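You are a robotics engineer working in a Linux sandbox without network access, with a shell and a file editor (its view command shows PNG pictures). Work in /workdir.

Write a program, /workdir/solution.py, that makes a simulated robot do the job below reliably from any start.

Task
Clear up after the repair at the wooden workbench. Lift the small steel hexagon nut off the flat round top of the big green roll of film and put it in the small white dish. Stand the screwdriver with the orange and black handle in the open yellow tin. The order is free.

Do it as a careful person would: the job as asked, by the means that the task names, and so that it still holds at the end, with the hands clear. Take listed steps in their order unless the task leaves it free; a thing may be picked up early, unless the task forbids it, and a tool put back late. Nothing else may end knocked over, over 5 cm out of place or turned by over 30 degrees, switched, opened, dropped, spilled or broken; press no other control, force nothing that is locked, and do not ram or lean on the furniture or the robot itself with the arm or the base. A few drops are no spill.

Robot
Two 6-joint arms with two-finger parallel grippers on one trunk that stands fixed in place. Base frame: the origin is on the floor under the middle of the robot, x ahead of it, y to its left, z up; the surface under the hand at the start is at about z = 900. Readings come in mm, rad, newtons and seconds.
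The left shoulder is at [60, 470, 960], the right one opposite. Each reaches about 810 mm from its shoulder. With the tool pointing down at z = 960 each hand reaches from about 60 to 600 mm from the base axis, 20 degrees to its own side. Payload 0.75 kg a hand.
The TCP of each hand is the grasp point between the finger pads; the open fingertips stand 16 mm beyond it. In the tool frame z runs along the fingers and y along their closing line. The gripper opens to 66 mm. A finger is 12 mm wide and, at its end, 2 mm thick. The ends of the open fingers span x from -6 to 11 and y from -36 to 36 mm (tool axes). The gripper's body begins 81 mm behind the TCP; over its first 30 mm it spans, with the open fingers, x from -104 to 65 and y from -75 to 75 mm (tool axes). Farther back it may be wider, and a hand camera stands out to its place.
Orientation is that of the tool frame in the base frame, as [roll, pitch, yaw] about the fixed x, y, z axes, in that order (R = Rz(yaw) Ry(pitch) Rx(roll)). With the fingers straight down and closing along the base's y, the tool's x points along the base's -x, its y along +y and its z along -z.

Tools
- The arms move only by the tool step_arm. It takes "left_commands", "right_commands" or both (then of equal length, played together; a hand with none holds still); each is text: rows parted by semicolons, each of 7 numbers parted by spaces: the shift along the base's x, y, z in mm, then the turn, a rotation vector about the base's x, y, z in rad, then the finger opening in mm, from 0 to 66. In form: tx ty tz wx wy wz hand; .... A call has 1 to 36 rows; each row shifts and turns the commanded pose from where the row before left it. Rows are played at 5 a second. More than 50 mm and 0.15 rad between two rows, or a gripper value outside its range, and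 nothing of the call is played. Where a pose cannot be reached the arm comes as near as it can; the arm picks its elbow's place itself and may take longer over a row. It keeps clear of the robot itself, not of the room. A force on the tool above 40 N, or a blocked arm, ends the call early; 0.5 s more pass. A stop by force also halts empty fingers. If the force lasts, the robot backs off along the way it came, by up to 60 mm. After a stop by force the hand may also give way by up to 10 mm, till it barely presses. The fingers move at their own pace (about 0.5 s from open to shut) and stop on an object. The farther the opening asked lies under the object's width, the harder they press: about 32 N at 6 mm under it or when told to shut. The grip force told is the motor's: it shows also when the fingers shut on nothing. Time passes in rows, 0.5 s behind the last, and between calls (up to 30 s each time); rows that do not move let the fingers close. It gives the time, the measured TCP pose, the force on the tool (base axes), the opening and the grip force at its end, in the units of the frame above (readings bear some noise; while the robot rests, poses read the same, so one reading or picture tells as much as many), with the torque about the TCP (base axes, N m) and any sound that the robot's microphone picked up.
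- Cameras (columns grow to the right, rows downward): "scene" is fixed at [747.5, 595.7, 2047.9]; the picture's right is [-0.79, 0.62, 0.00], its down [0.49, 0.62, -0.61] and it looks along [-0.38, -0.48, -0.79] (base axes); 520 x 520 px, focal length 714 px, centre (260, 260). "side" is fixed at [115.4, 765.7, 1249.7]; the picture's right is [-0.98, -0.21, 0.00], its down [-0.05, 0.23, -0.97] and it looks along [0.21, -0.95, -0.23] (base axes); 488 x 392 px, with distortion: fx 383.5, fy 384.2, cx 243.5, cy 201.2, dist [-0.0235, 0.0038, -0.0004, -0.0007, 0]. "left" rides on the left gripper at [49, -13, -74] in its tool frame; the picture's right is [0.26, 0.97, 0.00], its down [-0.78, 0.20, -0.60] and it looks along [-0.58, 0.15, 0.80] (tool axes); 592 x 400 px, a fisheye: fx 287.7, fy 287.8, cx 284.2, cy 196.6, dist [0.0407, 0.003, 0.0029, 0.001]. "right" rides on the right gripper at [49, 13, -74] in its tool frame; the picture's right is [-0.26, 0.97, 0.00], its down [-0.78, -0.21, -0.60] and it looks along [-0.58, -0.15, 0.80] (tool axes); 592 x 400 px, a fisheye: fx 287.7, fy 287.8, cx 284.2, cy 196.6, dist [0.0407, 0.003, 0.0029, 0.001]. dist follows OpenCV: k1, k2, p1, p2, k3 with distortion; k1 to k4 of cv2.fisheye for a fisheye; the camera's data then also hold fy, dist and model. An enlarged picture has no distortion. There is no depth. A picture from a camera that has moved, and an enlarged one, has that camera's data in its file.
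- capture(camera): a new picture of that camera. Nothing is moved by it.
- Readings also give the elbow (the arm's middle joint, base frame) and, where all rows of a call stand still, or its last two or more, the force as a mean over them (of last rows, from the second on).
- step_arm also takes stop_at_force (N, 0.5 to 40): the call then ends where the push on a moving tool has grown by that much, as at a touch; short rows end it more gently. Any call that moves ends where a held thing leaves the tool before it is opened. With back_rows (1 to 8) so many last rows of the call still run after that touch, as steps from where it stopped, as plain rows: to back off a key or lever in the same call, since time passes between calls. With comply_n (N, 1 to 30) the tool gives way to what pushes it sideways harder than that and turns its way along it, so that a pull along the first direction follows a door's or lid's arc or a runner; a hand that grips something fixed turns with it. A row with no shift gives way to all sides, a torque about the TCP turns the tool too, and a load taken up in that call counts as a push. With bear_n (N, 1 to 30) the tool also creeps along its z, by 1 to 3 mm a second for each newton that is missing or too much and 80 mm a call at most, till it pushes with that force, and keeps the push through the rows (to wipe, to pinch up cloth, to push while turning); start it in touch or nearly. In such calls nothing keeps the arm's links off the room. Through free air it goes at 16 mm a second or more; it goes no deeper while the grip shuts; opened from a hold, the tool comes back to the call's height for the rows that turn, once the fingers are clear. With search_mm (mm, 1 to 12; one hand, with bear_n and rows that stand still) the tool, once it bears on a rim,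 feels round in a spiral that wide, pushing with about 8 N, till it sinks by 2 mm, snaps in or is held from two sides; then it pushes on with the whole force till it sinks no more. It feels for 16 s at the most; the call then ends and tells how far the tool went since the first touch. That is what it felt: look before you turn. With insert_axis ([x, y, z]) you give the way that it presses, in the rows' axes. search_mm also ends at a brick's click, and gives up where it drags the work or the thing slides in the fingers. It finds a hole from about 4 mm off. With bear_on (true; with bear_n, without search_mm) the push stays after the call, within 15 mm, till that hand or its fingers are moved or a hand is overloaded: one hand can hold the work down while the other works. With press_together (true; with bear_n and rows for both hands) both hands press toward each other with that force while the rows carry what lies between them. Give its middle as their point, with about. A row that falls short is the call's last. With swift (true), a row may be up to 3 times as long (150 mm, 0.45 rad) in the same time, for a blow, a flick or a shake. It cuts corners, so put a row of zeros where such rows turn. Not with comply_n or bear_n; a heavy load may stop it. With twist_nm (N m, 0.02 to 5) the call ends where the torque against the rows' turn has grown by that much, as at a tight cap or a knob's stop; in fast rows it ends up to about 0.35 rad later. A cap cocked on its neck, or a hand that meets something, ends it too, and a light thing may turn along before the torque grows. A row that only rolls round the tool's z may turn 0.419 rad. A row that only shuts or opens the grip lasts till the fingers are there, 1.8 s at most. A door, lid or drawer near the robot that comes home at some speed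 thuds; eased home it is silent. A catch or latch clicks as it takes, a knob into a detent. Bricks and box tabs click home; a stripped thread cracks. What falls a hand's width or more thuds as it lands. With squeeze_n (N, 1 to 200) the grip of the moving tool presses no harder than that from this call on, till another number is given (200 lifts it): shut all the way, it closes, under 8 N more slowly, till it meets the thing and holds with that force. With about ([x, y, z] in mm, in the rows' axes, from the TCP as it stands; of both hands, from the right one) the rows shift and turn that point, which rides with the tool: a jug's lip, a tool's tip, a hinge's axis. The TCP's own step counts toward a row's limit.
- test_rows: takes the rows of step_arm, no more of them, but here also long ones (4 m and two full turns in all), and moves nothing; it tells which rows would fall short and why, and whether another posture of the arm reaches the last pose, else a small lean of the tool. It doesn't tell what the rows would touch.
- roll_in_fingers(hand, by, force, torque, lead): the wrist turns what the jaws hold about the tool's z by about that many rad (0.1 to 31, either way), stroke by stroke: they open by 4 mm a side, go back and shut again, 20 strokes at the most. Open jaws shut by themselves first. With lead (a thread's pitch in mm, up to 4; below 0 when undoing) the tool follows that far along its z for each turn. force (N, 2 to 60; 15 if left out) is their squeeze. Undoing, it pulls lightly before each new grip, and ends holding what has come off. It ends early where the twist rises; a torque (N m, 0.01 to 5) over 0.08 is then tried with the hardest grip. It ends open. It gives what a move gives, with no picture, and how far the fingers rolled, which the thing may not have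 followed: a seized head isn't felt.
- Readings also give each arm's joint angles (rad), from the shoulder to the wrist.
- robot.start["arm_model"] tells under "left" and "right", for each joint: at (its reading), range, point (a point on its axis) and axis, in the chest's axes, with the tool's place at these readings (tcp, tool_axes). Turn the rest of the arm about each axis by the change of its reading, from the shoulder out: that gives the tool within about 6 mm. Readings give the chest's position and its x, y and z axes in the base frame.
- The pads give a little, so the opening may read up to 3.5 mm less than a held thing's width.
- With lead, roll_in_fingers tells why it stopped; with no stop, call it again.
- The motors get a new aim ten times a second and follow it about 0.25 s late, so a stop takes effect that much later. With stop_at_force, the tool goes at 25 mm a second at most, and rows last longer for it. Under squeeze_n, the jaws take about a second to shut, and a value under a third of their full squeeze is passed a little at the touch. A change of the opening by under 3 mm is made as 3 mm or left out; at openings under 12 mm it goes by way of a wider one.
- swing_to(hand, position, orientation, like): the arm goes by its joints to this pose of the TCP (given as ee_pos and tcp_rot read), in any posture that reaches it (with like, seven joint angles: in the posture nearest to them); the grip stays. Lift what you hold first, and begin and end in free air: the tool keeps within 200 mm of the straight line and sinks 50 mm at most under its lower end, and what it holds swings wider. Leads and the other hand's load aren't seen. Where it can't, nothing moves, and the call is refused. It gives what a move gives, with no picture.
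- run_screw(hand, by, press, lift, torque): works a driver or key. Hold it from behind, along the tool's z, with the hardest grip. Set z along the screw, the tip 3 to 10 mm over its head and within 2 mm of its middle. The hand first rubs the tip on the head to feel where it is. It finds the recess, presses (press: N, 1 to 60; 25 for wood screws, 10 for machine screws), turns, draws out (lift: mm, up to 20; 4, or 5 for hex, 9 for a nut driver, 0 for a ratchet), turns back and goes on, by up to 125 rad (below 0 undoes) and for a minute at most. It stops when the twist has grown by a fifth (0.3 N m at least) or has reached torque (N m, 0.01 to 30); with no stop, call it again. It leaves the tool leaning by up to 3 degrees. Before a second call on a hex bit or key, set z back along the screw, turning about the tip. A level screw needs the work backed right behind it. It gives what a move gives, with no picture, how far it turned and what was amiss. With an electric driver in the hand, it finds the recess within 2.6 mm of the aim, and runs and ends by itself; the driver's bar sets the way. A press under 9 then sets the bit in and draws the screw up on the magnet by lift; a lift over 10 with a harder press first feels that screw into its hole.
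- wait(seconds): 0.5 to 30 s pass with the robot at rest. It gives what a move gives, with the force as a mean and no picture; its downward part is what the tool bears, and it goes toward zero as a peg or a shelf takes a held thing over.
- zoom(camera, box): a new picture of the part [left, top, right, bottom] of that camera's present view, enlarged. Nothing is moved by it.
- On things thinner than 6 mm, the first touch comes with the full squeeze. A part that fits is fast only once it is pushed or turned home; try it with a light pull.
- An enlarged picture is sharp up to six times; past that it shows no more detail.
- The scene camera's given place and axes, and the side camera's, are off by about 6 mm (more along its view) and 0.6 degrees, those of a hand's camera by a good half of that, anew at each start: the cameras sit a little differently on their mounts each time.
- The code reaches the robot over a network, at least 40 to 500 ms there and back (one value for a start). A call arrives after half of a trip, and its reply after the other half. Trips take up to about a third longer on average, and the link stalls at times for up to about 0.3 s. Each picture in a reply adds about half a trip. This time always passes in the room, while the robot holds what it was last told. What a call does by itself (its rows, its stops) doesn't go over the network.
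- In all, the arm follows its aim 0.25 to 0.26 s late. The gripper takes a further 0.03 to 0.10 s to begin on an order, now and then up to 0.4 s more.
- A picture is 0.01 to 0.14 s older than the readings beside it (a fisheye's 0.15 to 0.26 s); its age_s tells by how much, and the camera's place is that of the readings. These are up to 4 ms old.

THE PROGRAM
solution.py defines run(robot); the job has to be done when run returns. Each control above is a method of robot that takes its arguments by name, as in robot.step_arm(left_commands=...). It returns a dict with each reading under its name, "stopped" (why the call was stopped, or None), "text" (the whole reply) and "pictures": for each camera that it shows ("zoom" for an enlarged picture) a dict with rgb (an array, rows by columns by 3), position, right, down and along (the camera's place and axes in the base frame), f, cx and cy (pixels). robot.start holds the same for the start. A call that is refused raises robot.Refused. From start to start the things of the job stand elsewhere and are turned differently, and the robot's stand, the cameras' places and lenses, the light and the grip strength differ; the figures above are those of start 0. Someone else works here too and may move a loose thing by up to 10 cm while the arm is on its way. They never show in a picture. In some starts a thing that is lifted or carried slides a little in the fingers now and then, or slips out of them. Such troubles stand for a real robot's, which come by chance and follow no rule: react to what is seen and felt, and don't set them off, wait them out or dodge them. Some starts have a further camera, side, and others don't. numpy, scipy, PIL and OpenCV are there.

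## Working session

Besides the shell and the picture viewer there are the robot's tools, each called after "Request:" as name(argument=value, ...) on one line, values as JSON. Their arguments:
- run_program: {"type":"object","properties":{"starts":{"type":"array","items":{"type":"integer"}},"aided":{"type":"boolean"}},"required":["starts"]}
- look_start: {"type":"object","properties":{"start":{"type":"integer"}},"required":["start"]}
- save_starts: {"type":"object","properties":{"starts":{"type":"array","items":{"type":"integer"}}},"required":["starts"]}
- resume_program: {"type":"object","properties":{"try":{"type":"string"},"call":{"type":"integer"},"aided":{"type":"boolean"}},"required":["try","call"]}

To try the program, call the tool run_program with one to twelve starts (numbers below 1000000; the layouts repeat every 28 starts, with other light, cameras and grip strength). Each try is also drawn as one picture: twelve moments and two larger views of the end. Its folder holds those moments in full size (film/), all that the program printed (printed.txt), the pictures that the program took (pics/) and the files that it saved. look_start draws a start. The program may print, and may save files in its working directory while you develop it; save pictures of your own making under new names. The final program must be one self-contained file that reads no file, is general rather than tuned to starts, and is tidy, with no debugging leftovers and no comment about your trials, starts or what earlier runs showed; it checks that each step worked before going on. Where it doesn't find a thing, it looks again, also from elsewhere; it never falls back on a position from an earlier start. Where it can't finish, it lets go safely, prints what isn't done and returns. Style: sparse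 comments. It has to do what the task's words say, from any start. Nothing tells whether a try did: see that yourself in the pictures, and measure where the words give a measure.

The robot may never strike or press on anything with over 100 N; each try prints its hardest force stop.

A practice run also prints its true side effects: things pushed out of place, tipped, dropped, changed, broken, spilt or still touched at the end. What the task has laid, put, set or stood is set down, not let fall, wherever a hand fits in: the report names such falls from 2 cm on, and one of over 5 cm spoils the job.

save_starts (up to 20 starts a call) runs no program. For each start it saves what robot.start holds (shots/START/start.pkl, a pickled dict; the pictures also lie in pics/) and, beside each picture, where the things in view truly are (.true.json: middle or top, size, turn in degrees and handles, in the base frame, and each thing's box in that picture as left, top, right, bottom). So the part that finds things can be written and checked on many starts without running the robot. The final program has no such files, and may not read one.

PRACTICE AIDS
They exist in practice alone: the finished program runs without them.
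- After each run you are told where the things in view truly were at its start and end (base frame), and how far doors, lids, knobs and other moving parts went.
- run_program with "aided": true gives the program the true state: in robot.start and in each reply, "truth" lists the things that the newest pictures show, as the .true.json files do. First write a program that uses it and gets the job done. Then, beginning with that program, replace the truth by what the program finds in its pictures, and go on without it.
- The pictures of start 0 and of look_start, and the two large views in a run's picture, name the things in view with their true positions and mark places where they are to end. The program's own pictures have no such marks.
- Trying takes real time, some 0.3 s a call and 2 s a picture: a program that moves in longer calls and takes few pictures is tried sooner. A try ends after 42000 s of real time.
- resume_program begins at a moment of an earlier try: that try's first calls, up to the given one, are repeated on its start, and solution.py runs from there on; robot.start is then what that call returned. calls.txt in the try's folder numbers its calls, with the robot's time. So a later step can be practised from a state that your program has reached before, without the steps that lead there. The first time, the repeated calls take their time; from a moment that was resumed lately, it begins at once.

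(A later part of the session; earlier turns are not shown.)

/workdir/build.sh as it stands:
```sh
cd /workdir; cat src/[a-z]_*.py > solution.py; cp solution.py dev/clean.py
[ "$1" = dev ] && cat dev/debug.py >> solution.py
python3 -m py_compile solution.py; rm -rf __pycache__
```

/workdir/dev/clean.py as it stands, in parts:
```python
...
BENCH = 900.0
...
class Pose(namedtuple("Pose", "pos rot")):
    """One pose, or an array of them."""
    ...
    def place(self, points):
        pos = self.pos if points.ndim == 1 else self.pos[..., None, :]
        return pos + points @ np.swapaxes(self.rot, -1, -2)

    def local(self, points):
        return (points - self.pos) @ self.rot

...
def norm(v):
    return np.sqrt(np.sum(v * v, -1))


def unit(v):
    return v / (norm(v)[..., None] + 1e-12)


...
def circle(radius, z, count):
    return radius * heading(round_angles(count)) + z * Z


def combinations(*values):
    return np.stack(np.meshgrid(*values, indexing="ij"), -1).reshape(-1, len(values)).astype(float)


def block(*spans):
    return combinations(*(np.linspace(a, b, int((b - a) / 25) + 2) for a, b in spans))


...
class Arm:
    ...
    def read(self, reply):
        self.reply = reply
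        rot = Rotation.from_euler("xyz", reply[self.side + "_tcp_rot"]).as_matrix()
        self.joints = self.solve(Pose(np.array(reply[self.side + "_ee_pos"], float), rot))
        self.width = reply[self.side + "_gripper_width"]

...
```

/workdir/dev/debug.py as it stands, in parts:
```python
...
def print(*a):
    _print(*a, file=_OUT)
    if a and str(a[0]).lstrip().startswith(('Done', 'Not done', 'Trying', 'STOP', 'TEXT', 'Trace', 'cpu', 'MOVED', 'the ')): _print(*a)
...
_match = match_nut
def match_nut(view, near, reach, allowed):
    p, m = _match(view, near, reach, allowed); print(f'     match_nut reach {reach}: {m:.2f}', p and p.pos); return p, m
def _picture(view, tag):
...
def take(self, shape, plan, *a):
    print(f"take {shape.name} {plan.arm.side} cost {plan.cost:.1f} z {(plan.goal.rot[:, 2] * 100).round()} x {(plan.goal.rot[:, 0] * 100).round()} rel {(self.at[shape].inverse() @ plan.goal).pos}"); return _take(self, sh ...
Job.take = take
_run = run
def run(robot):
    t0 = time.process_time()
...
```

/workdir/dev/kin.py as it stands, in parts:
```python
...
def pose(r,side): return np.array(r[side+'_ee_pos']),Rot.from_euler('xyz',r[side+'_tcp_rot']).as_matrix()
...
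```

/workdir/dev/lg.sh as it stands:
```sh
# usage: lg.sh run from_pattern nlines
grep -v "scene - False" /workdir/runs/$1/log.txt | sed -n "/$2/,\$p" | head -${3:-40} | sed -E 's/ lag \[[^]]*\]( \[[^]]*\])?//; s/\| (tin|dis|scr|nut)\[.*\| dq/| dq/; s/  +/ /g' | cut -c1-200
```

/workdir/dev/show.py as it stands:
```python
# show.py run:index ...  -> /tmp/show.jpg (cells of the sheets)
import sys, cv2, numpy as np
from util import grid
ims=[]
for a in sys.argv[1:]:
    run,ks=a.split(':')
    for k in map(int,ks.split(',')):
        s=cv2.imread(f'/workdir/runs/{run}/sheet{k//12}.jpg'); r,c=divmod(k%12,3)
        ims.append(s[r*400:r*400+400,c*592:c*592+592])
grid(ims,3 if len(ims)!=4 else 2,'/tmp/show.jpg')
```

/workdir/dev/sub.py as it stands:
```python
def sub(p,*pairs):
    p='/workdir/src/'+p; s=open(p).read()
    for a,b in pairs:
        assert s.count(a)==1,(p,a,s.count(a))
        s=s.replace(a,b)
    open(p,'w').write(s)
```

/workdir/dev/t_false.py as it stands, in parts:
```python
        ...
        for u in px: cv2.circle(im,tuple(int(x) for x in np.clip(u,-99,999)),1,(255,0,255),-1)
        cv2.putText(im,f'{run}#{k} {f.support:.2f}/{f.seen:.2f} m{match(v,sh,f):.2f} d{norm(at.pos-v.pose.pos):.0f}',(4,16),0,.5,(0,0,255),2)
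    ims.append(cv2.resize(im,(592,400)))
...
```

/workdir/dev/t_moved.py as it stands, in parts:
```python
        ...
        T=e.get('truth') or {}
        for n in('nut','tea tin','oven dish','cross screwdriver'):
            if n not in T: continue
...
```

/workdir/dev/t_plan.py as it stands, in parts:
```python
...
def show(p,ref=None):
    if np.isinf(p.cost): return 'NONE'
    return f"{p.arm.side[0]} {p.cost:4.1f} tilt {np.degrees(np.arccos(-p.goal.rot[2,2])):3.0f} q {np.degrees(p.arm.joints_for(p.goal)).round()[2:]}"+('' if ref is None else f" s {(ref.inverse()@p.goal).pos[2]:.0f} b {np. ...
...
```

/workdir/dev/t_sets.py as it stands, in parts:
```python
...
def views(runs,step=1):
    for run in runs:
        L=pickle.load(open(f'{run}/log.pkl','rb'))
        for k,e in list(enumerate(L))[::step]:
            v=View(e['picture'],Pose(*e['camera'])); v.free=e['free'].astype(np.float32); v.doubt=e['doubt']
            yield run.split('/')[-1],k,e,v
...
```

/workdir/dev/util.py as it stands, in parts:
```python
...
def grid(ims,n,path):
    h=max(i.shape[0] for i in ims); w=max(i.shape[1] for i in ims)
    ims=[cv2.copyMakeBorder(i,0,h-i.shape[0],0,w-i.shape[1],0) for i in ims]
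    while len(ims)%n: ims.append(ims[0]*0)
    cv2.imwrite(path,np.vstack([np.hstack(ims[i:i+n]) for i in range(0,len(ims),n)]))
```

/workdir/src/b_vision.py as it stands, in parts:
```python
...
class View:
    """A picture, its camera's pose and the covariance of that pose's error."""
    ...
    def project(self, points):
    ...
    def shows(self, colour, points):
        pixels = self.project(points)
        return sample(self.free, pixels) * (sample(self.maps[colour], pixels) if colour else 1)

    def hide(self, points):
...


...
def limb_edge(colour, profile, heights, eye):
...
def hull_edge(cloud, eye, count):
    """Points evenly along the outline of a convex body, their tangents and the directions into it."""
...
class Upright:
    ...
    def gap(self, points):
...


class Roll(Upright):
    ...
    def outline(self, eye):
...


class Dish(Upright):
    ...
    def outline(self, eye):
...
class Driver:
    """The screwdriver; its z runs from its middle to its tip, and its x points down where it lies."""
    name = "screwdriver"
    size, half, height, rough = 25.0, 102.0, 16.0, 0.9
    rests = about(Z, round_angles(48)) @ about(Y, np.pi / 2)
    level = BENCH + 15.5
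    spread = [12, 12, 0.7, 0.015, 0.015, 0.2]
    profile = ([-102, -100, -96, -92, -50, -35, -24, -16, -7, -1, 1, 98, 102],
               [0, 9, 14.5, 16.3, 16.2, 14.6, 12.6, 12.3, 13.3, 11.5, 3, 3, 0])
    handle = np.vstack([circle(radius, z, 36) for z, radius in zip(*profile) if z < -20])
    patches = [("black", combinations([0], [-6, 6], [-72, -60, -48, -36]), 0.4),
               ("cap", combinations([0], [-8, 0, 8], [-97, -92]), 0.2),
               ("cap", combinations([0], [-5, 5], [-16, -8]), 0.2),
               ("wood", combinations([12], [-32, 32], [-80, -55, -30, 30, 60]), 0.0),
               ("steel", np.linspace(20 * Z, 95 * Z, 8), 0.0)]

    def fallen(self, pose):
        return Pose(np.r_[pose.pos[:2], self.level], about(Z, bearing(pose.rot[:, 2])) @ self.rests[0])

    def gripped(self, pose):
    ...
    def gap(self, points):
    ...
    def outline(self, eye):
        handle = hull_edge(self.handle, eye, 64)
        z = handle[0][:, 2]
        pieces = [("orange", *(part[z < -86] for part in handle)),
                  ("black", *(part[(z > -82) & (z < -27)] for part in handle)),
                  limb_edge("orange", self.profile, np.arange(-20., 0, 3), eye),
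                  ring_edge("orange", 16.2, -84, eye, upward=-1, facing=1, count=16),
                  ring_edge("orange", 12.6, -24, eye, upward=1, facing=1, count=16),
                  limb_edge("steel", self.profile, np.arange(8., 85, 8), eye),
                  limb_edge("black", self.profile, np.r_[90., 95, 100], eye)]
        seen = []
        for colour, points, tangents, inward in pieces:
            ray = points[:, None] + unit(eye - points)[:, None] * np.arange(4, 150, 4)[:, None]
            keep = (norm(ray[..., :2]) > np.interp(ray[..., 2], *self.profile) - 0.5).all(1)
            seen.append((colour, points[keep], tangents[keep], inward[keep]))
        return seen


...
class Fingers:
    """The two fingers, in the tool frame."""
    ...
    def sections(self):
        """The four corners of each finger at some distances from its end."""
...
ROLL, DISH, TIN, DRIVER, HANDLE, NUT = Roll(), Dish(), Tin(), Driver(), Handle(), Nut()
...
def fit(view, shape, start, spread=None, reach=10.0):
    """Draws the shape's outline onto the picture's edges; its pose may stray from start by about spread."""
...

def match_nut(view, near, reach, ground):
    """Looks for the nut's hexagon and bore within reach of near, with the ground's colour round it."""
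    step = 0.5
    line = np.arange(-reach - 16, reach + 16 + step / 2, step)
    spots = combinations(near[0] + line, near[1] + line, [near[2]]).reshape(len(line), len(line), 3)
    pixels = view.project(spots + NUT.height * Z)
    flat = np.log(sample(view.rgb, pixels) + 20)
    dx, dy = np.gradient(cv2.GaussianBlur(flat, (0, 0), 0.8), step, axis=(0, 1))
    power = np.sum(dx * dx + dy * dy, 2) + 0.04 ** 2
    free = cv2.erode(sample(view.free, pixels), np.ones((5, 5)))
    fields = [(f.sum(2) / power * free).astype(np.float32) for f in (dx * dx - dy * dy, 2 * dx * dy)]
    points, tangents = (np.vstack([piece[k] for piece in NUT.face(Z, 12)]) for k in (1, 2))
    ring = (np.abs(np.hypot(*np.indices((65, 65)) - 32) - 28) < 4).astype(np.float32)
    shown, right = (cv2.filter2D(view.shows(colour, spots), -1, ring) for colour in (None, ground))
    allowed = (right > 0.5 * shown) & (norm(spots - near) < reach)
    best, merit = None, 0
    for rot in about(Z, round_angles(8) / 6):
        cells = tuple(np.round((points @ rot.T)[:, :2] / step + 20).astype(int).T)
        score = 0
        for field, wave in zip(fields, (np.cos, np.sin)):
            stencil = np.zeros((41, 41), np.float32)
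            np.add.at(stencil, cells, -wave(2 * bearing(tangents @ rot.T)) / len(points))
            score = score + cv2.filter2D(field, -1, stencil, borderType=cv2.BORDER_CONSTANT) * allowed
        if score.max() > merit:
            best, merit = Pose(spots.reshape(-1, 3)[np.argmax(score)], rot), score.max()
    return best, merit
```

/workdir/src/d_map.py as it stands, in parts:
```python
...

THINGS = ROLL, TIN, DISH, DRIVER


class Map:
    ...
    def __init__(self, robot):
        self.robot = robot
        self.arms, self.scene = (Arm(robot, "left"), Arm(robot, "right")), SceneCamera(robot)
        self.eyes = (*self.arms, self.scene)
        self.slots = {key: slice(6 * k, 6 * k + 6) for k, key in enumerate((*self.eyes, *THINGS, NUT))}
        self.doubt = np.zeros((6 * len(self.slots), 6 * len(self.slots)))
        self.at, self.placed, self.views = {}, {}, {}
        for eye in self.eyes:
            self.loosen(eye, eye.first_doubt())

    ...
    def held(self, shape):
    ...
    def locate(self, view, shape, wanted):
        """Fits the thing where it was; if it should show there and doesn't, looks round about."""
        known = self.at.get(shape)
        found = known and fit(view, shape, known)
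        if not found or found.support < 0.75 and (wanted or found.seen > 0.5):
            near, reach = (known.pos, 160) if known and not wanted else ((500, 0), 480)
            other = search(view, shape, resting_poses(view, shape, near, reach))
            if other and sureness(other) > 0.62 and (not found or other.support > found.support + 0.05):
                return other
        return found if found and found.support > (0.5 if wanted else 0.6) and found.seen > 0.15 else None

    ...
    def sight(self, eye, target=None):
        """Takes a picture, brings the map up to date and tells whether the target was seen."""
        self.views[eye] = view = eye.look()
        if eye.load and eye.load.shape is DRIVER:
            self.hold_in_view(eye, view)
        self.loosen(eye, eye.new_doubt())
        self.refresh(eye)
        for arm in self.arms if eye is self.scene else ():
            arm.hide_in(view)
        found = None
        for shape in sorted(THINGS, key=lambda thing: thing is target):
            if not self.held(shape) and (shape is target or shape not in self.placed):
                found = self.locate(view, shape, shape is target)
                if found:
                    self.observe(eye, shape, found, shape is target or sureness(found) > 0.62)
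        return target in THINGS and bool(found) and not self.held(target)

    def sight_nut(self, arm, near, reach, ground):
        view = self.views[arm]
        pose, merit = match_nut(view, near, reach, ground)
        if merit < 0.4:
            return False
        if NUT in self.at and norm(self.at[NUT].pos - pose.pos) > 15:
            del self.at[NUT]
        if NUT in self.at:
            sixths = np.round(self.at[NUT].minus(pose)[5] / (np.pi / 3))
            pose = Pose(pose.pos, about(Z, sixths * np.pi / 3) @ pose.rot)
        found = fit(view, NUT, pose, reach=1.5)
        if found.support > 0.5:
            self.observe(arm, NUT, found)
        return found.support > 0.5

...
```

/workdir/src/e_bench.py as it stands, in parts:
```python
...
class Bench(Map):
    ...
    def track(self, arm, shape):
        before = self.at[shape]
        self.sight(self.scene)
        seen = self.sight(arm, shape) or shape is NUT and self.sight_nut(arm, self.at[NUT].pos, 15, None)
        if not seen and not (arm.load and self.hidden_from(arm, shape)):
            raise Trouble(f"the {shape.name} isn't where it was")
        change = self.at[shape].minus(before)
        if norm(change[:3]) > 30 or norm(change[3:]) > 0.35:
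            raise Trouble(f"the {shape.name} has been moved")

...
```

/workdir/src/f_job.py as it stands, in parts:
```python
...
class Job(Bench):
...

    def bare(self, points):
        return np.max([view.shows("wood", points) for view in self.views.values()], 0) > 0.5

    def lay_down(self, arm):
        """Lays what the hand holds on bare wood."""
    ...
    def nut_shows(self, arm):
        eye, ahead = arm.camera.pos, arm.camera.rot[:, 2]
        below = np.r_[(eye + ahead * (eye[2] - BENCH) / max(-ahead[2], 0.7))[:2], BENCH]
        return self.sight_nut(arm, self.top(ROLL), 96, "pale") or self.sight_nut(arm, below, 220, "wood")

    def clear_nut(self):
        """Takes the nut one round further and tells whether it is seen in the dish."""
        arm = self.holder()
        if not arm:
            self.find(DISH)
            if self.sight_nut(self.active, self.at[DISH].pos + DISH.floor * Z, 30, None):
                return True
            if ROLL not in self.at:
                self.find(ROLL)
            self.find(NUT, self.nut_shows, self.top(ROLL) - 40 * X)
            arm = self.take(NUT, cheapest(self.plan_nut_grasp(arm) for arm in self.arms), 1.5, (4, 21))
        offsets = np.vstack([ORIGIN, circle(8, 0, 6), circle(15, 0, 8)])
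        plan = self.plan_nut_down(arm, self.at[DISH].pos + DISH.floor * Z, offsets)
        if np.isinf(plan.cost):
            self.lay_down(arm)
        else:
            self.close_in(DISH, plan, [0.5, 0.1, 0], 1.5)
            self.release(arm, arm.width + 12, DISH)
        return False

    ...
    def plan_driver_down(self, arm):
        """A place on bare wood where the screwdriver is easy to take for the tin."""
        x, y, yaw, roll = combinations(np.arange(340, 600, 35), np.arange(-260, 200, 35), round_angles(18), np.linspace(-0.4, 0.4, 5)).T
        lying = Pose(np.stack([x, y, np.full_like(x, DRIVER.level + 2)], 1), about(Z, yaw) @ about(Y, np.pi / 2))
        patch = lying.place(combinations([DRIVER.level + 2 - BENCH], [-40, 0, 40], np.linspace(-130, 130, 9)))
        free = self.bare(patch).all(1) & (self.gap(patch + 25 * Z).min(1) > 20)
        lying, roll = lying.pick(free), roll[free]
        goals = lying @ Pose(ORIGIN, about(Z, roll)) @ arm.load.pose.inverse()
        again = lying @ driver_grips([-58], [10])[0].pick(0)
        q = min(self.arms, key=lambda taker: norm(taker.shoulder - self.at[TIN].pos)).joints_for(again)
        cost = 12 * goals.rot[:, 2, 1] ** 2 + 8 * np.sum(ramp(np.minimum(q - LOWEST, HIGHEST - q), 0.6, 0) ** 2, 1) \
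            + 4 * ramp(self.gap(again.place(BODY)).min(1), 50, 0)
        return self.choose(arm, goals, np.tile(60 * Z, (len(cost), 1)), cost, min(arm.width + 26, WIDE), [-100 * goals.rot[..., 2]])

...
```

```bash
cd /workdir/dev; cat ../runs/018_start8/log.txt | sed -E 's/ lag \[[^]]*\]( \[[^]]*\])?//; s/  +/ /g' | cut -c1-230 | sed -n 49,58p; sh lg.sh 018_start11 "take screw" 26;  sh lg.sh 018_start11 "isn't where" 24; python3 show.py 018_start8:15 018_start11:25,27,28,29,30
```

```text
[78.1] swing right to [ 23. 20. 65. 24. 65. 139.] left [-1.2 -2.9 -0.6] w 65.9
[78.1] #15 right nut False | fing 0.97/1.00 tin 1.00/1.00 dish 0.77/0.87 scre 0.89/0.69 | tin[ 3.6 -4.5] scr[ 2.5 -4. ] dis[ 3.3 -3.5] nut[-65.7 -28.7] | dq [-0.5 -0.7 0.1 0.8 -1.3 -0.9] tcp [ 543.4 -187. 1095.6]
 match_nut reach 96: 0.00 None
 match_nut reach 220: 0.43 [665.1 -98.3 900. ]
 nut fit 1.00/1.00 at [666.4 -97.7 900. ] err [ 2.4 -252.7 -4. ] tcp [ 543.2 -187. 1095.8]
Traceback (most recent call last):
 File "solution.py", line 1370, in run
 try: _run(_Robot(robot))
 ~~~~^^^^^^^^^^^^^^^
 File "solution.py", line 1257, in run
take screwdriver right cost 9.1 z [ 52. 10. -85.] x [-85. 10. -51.] rel [ -9. 1.3 -10.7]
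[66.8] grip 58 -> 58.0
[72.1] swing right to [ 48. 35. 54. -21. 67. 59.] left [1.1 0. 3.5] w 58.0
[72.1] #23 right screwdriver True | fing 0.99/1.00 film 1.00/0.07 tin 1.00/0.21 scre 0.75/0.83 | dq [-0.5 0.1 -0.3 1. -0.3 -2.8] tcp [ 513. -62.8 1011. ]
[74.8] move by [ 35.3 7.7 -61.4] x1 left [-3.5 0.4 -5.6] w 58.0
[74.8] #25 right screwdriver True | tin 1.00/0.11 scre 0.57/0.83 | dq [-0.6 -0.1 -0.1 1.2 -0.4 -2.9] tcp [545.2 -55.5 945.4]
[76.9] move by [ 18.2 3.1 -21.3] x1 left [-0.1 -1. 0.6] w 58.0
[76.9] #27 right screwdriver True | scre 0.56/0.81 | dq [-0.6 -0.1 -0.2 1.1 -0.3 -2.8] tcp [563.3 -53.5 925. ]
[78.8] grip 0 -> 25.4
[81.2] move by [-52.9 -8.2 84.1] x1 left [ 3.1 2.8 -3.6] w 25.4
[81.2] #28 right - False | scre 0.57/0.53 film 0.92/0.08 tin 1.00/0.22 | dq [-0.6 -0.1 -0.1 1.3 -0.3 -2.8] tcp [ 514.1 -59.3 1005. ]
 load s [-16. 1.1 -18. ] axis [ 92. -1. -40.] err [-1.6 -1.5 -9.3]
Trying again: there is no free place for the screwdriver
[81.2] #30 right - False | scre 0.53/0.53 film 0.92/0.08 tin 1.00/0.22 | dq [-0.6 -0.1 -0.1 1.3 -0.3 -2.8] tcp [ 514.1 -59.4 1004.7]
 load s [-15.4 1.3 -19.1] axis [ 92. -1. -40.] err [-2.8 -1.5 -9. ]
Trying again: there is no free place for the screwdriver
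[81.2] #32 right - False | scre 0.50/0.54 film 0.92/0.08 tin 1.00/0.22 | dq [-0.6 -0.1 -0.1 1.3 -0.3 -2.7] tcp [ 514.1 -59.6 1004.6]
 load s [-16.5 1.7 -18.2] axis [ 92. -1. -39.] err [ -0.5 -0.6 -10.3]
Trying again: there is no free place for the screwdriver
[81.2] #34 right - False | scre 0.50/0.54 film 0.92/0.08 tin 1.00/0.22 | dq [-0.6 -0.1 -0.1 1.3 -0.3 -2.7] tcp [ 514.2 -59.7 1004.6]
 load s [-16.9 1.5 -17.5] axis [ 92. -1. -39.] err [ 0.3 -1. -10.7]
Trying again: there is no free place for the screwdriver
[81.2] #36 right - False | scre 0.52/0.55 film 0.92/0.08 tin 1.00/0.22 | dq [-0.6 -0.1 -0.1 1.3 -0.3 -2.7] tcp [ 514.2 -59.7 1004.6]
 load s [-18.2 1.7 -17.2] axis [ 93. -1. -37.] err [ 1.2 -0.8 -12. ]
Trying again: there is no free place for the screwdriver
[81.2] #38 right - False | scre 0.49/0.54 film 0.92/0.08 tin 1.00/0.22 | dq [-0.6 -0.1 -0.1 1.3 -0.3 -2.7] tcp [ 514.3 -59.8 1004.6]
Trying again: the screwdriver isn't where it was
[132.2] move by [-35.8 34.4 51. ] x1 left [ 3.4 -0.2 -4. ] w 27.9
[133.5] grip 66 -> 66.0
[133.5] #56 scene tin True | film 0.98/0.67 scre 1.00/0.90 tin 0.94/1.00 | tin[2.8 0.4] dis[-0.9 0. ] nut[2.4 1.4] scr[3.5 1.2]
[139.3] swing left to [ 0. -19. 91. 0. 109. 0.] left [ 0.2 -0. 5.7] w 66.0
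[146.1] swing right to [ 13. 15. 60. 26. 79. 137.] left [-0.9 -2.6 -1.3] w 66.0
[146.1] #57 right tin True | dish 1.00/1.00 scre 0.96/1.00 tin 0.97/1.00 | dq [-0.4 -0.2 -0.2 1.1 -0.6 -3.3] tcp [ 535.4 -271. 1151.4]
 standing False ['0.00/1.00', '0.00/1.00', '0.00/1.00', '0.00/1.00'] 
[146.1] #58 scene screwdriver True | film 0.98/0.67 tin 0.94/1.00 dish 0.98/1.00 scre 0.94/1.00 | tin[2.6 0.7] dis[0.2 0.3] nut[2.5 1.4] scr[3.2 1. ]
[148.6] swing right to [ 29. 22. 57. 19. 70. 150.] left [-1.9 -1.4 -0. ] w 66.0
[148.6] #59 right screwdriver True | film 1.00/0.09 tin 0.96/0.67 dish 0.96/1.00 scre 0.97/1.00 | dq [-0.3 -0.3 0.1 0.9 -0.6 -3.3] tcp [ 522.6 -146.8 1116.3]
take screwdriver left cost 11.4 z [ 58. -42. -70.] x [-57. 41. -71.] rel [-6.6 -0. 21.8]
[150.3] grip 28 -> 27.9
[157.8] swing right to [ 0. -19. 91. 0. 109. 0.] left [-0.8 -0.7 6.4] w 66.0
[162.9] swing left to [-49. 31. 70. 17. 35. -23.] left [ 0. 1.3 -1.4] w 27.9
[162.9] #61 left screwdriver True | film 0.39/0.18 tin 1.00/0.22 scre 0.67/0.79 | dq [ 0.8 0.1 -0.7 -1.3 0.8 1.5] tcp [508.5 12.9 990. ]
[165.6] move by [ 40. -30.1 -48. ] x1 left [-2. -1.8 -0.5] w 27.9
[165.6] #63 left screwdriver False | tin 0.92/0.14 scre 0.47/0.86 | dq [ 0.8 0.1 -0.7 -1.3 0.8 1.6] tcp [546.6 -19.1 941.7]
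Trying again: the screwdriver isn't where it was
[168.3] move by [-38.6 31.1 49.3] x1 left [ 3.6 0.4 -2.2] w 27.9
[169.6] grip 66 -> 66.0
[169.6] #64 scene tin True | film 0.98/0.67 scre 1.00/0.92 tin 0.95/1.00 | tin[2.3 0.9] dis[0. 0.8] nut[2.1 1.7] scr[3.1 1.3]
[175.3] swing left to [ 0. -19. 91. 0. 109. 0.] left [ 0.7 -0.7 5.8] w 66.0
[182.2] swing right to [ 13. 15. 60. 26. 79. 137.] left [-1.2 -3.7 0. ] w 66.0
```

View /tmp/show.jpg

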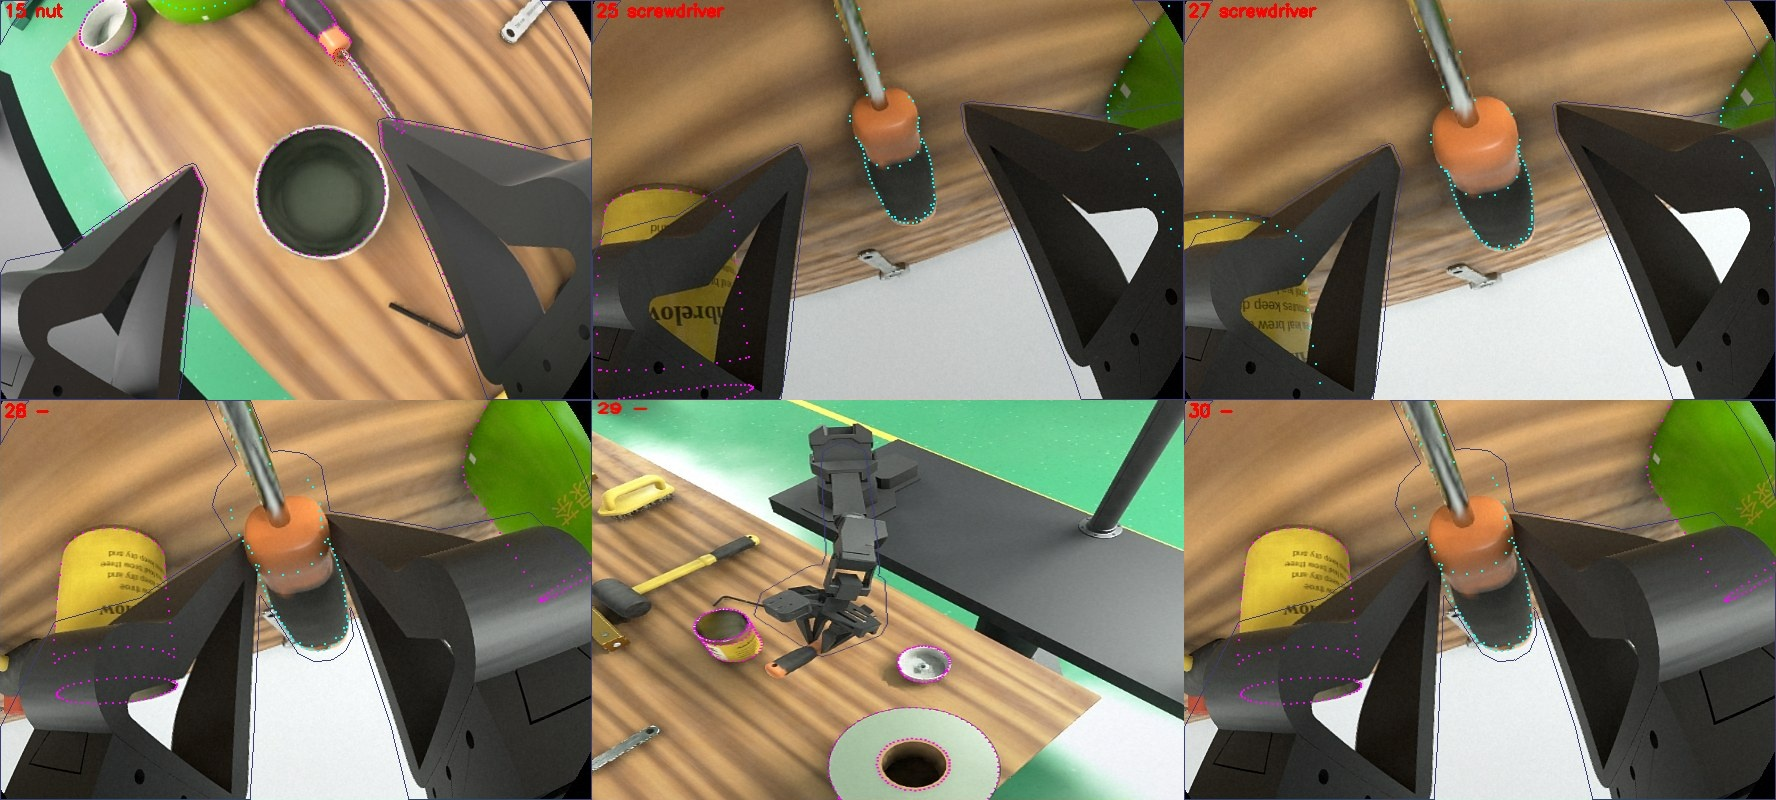

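```bash
cd /workdir/dev
cat > t_close.py <<'E'
from t_sets import *
ims=[];S=[];H=[]
for run,k,e,v in views(sorted(sum([glob.glob('../runs/'+a) for a in sys.argv[1:]],[]))):
    if e['side']=='scene': continue
    if e['load'] and e['load'][0]=='screwdriver':
        h=View(e['picture'],Pose(*e['mount']))
        for finger in Fingers(e['width']).sections():
            for i in range(len(finger)-1): h.hide(finger[i:i+2].reshape(-1,3))
        v=h; f=fit(h,DRIVER,Pose(*e['load'][1]),[5,2,5,.1,.2,.1],reach=8); f=fit(h,DRIVER,f.pose,[5,2,5,.1,.2,.1],reach=8); L=H
    elif e['target']=='screwdriver' and 'screwdriver' in e['at'] and e['truth']['cross screwdriver']['centre'][2]<920 and norm(e['camera'][0]-e['at']['screwdriver'][0])<200:
        f=fit(v,DRIVER,Pose(*e['at']['screwdriver'])); L=S
    else: continue
    im=np.ascontiguousarray(v.picture['rgb'][:,:,::-1]); at=f.pose
    for u in v.project(at.place(np.vstack([p[1] for p in DRIVER.outline(at.local(v.pose.pos))]))): cv2.circle(im,tuple(int(x) for x in np.clip(u,-99,999)),1,(255,255,0),-1)
    cv2.putText(im,f'{run}#{k} {f.support:.2f}',(150,390),0,.5,(0,0,255),2); L.append((f.support,run,k,im[:,140:440]))
out=[]
for L in(S,H):
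    print(np.percentile([x[0] for x in L],[0,5,25,50])); seen={}
    for x in sorted(L,key=lambda x:x[0]):
        if seen.get(x[1],0)<(2 if '11' in x[1] else 1) and sum(seen.values())<6: seen[x[1]]=seen.get(x[1],0)+1; out.append(x[3])
grid(out,6,'/tmp/show.jpg')
E
python3 t_close.py 016_start3 '01[78]*'
python3 - <<'E'
from sub import sub
sub('b_vision.py',('''    handle = np.vstack([circle(radius, z, 36) for z, radius in zip(*profile) if z < -20])
''','''    handle = np.vstack([circle(radius, z, 36) for z, radius in zip(*profile) if z < -20])
    neck = np.vstack([circle(radius, z, 36) for z, radius in zip(*profile) if -30 < z < 2])
'''),('''        handle = hull_edge(self.handle, eye, 64)
''','''        handle, neck = hull_edge(self.handle, eye, 64), hull_edge(self.neck, eye, 28)
'''),('''                  limb_edge("orange", self.profile, np.arange(-20., 0, 3), eye),
''','''                  ("orange", *(part[neck[0][:, 2] > -22] for part in neck)),
'''))
E
cd ..; sh build.sh; cd dev; python3 t_close.py 016_start3 '01[78]*'
```

```text
[0.5 0.5 0.6 0.7]
[0.4 0.5 0.6 0.7]
[0.5 0.5 0.6 0.7]
[0.5 0.5 0.6 0.7]
```

View /tmp/show.jpg

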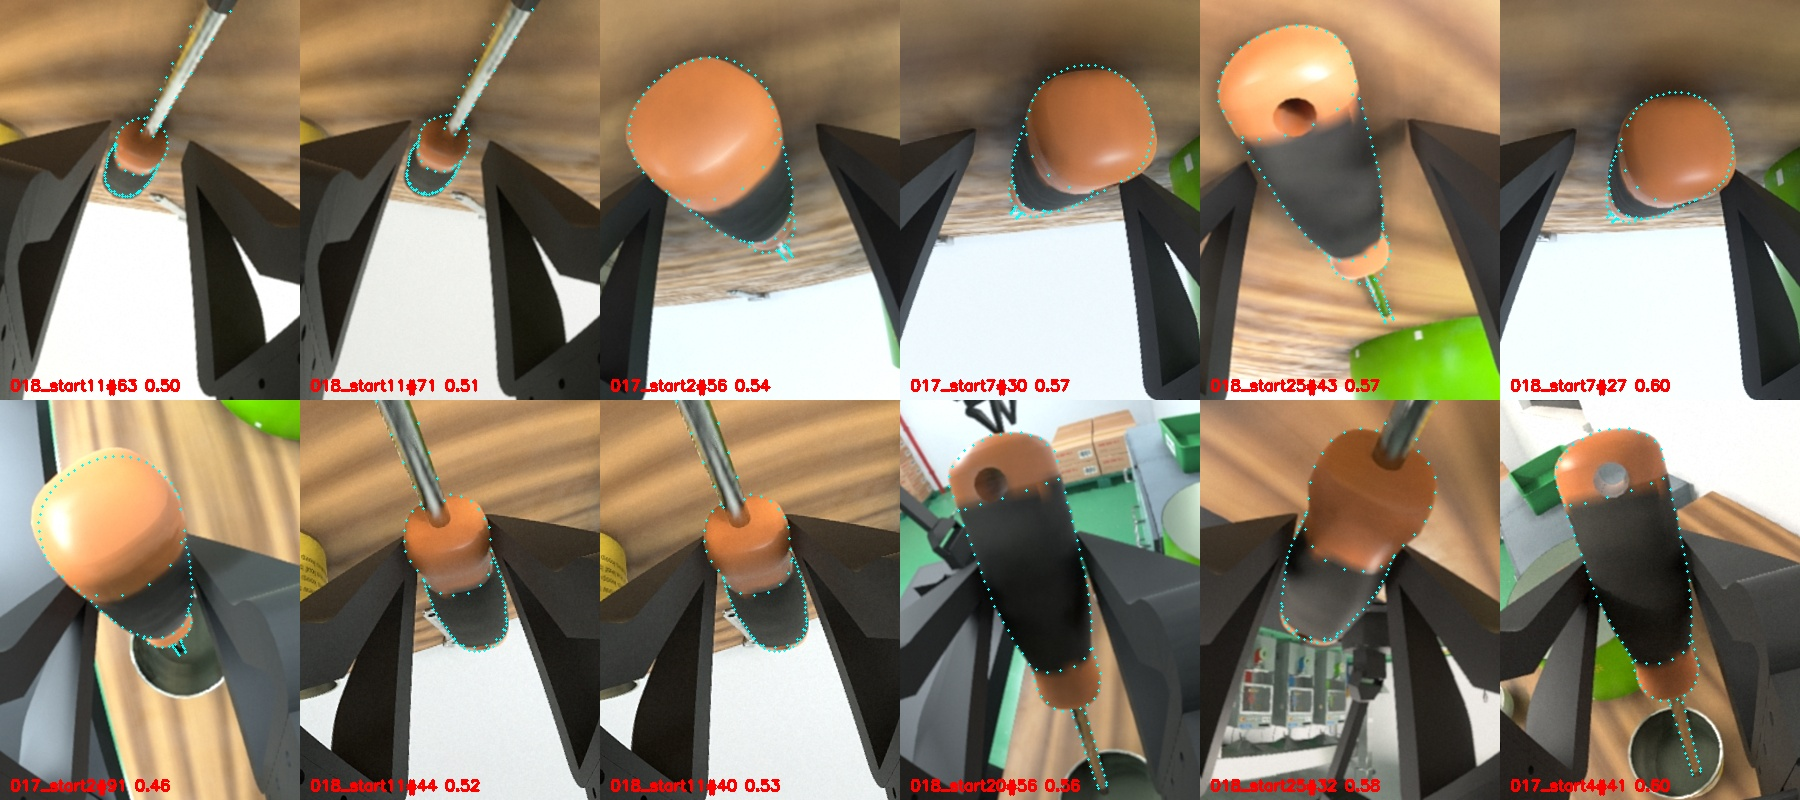

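```bash
cd /workdir/dev; python3 - <<'E'
from sub import sub
sub('b_vision.py',
('''def match_nut(view, near, reach, ground):
    """Looks for the nut's hexagon and bore within reach of near, with the ground's colour round it."""''',
'''def match_nut(view, near, reach, ground, possible=None):
    """Looks for the nut's hexagon and bore within reach of near, with the ground's colour round it."""'''),
("    allowed = (right > 0.5 * shown) & (norm(spots - near) < reach)\n","    allowed = (right > 0.5 * shown) & (norm(spots - near) < reach) & (possible(spots) if possible else True)\n"))
sub('d_map.py',
("THINGS = ROLL, TIN, DISH, DRIVER\n","THINGS = ROLL, TIN, DISH, DRIVER\nCELLS = combinations(np.arange(150, 850, 10), np.arange(-550, 550, 10), [BENCH]).reshape(70, 110, 3)\n"),
("        self.at, self.placed, self.views = {}, {}, {}\n","        self.at, self.placed, self.views = {}, {}, {}\n        self.wood = np.zeros(CELLS.shape[:2], bool)\n"),
("found.support > (0.5 if wanted else 0.6)","found.support > (0.4 if wanted else 0.6)"),
('''        return target in THINGS and bool(found) and not self.held(target)
''','''        steep = unit(view.pose.pos - CELLS)[..., 2] > 0.5
        self.wood |= steep & (view.shows("wood", CELLS[:, :, None] + circle(8, 0, 8)).min(2) > 0.4)
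        return target in THINGS and bool(found) and not self.held(target)

    def bare(self, points):
        """Whether plain wood has been seen at these places."""
        cells = np.round((points - CELLS[0, 0])[..., :2] / 10).astype(int)
        return self.wood[tuple(np.moveaxis(np.clip(cells, 0, np.array(self.wood.shape) - 1), -1, 0))]
'''),
('''    def sight_nut(self, arm, near, reach, ground):
        view = self.views[arm]
        pose, merit = match_nut(view, near, reach, ground)
''','''    def sight_nut(self, arm, near, reach, ground=None, possible=None):
        view = self.views[arm]
        pose, merit = match_nut(view, near, reach, ground, possible)
'''))
sub('e_bench.py',("self.at[NUT].pos, 15, None)","self.at[NUT].pos, 15)"))
sub('f_job.py',
('''    def bare(self, points):
        return np.max([view.shows("wood", points) for view in self.views.values()], 0) > 0.5

''',''),
("DISH.floor * Z, 30, None)","DISH.floor * Z, 30)"),
('''self.sight_nut(arm, below, 220, "wood")''','''self.sight_nut(arm, below, 220, "wood", self.bare)'''),
('''        patch = lying.place(combinations([DRIVER.level + 2 - BENCH], [-40, 0, 40], np.linspace(-130, 130, 9)))
        free = self.bare(patch).all(1) & (self.gap(patch + 25 * Z).min(1) > 20)
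''','''        patch = lying.place(block((0, 0), (-35, 35), (-120, 120)))
        free = self.bare(patch).all(1) & (self.gap(patch + 10 * Z).min(1) > 20)
'''))
s=open('debug.py').read()
s=s.replace('''def match_nut(view, near, reach, allowed):
    p, m = _match(view, near, reach, allowed)''','''def match_nut(view, near, reach, *a):
    p, m = _match(view, near, reach, *a)''').replace('''    print(f"take {shape.name} {plan.arm.side}''','''    plan.arm and print(f"take {shape.name} {plan.arm.side}''')
s=s.replace("_run = run\n",'''_lay = Job.lay_down
def lay_down(self, arm):
    print('lay down'); cv2.imwrite('wood.png', self.wood.astype(np.uint8) * 255); return _lay(self, arm)
Job.lay_down = lay_down
_run = run
''')
open('debug.py','w').write(s)
E
cd ..; sh build.sh; cd dev; cat > t_wood.py <<'E'
from t_sets import *
out=[]
for r in sys.argv[1:]:
    wood=np.zeros(CELLS.shape[:2],bool)
    for run,k,e,view in views(['../runs/'+r]):
        steep = unit(view.pose.pos - CELLS)[..., 2] > 0.5
        wood |= steep & (view.shows("wood", CELLS[:, :, None] + circle(8, 0, 8)).min(2) > 0.4)
        if e['load'] and e['load'][0]=='screwdriver': break
    im=cv2.cvtColor(cv2.resize(wood.astype(np.uint8)*200,None,fx=5,fy=5,interpolation=0),cv2.COLOR_GRAY2BGR)
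    for n,t in e['truth'].items():
        p=np.array(t.get('centre') or t['top']); u=((p-CELLS[0,0])/2+2.5).astype(int); cv2.circle(im,(u[1],u[0]),3,(0,0,255),-1); cv2.putText(im,n[:8],(u[1],u[0]),0,.4,(0,0,255))
    out.append(im)
grid(out,3,'/tmp/show.jpg')
E
python3 t_wood.py 018_start11 018_start25 018_start20 018_start7 018_start21 017_start5
```

```text
(no output)
```

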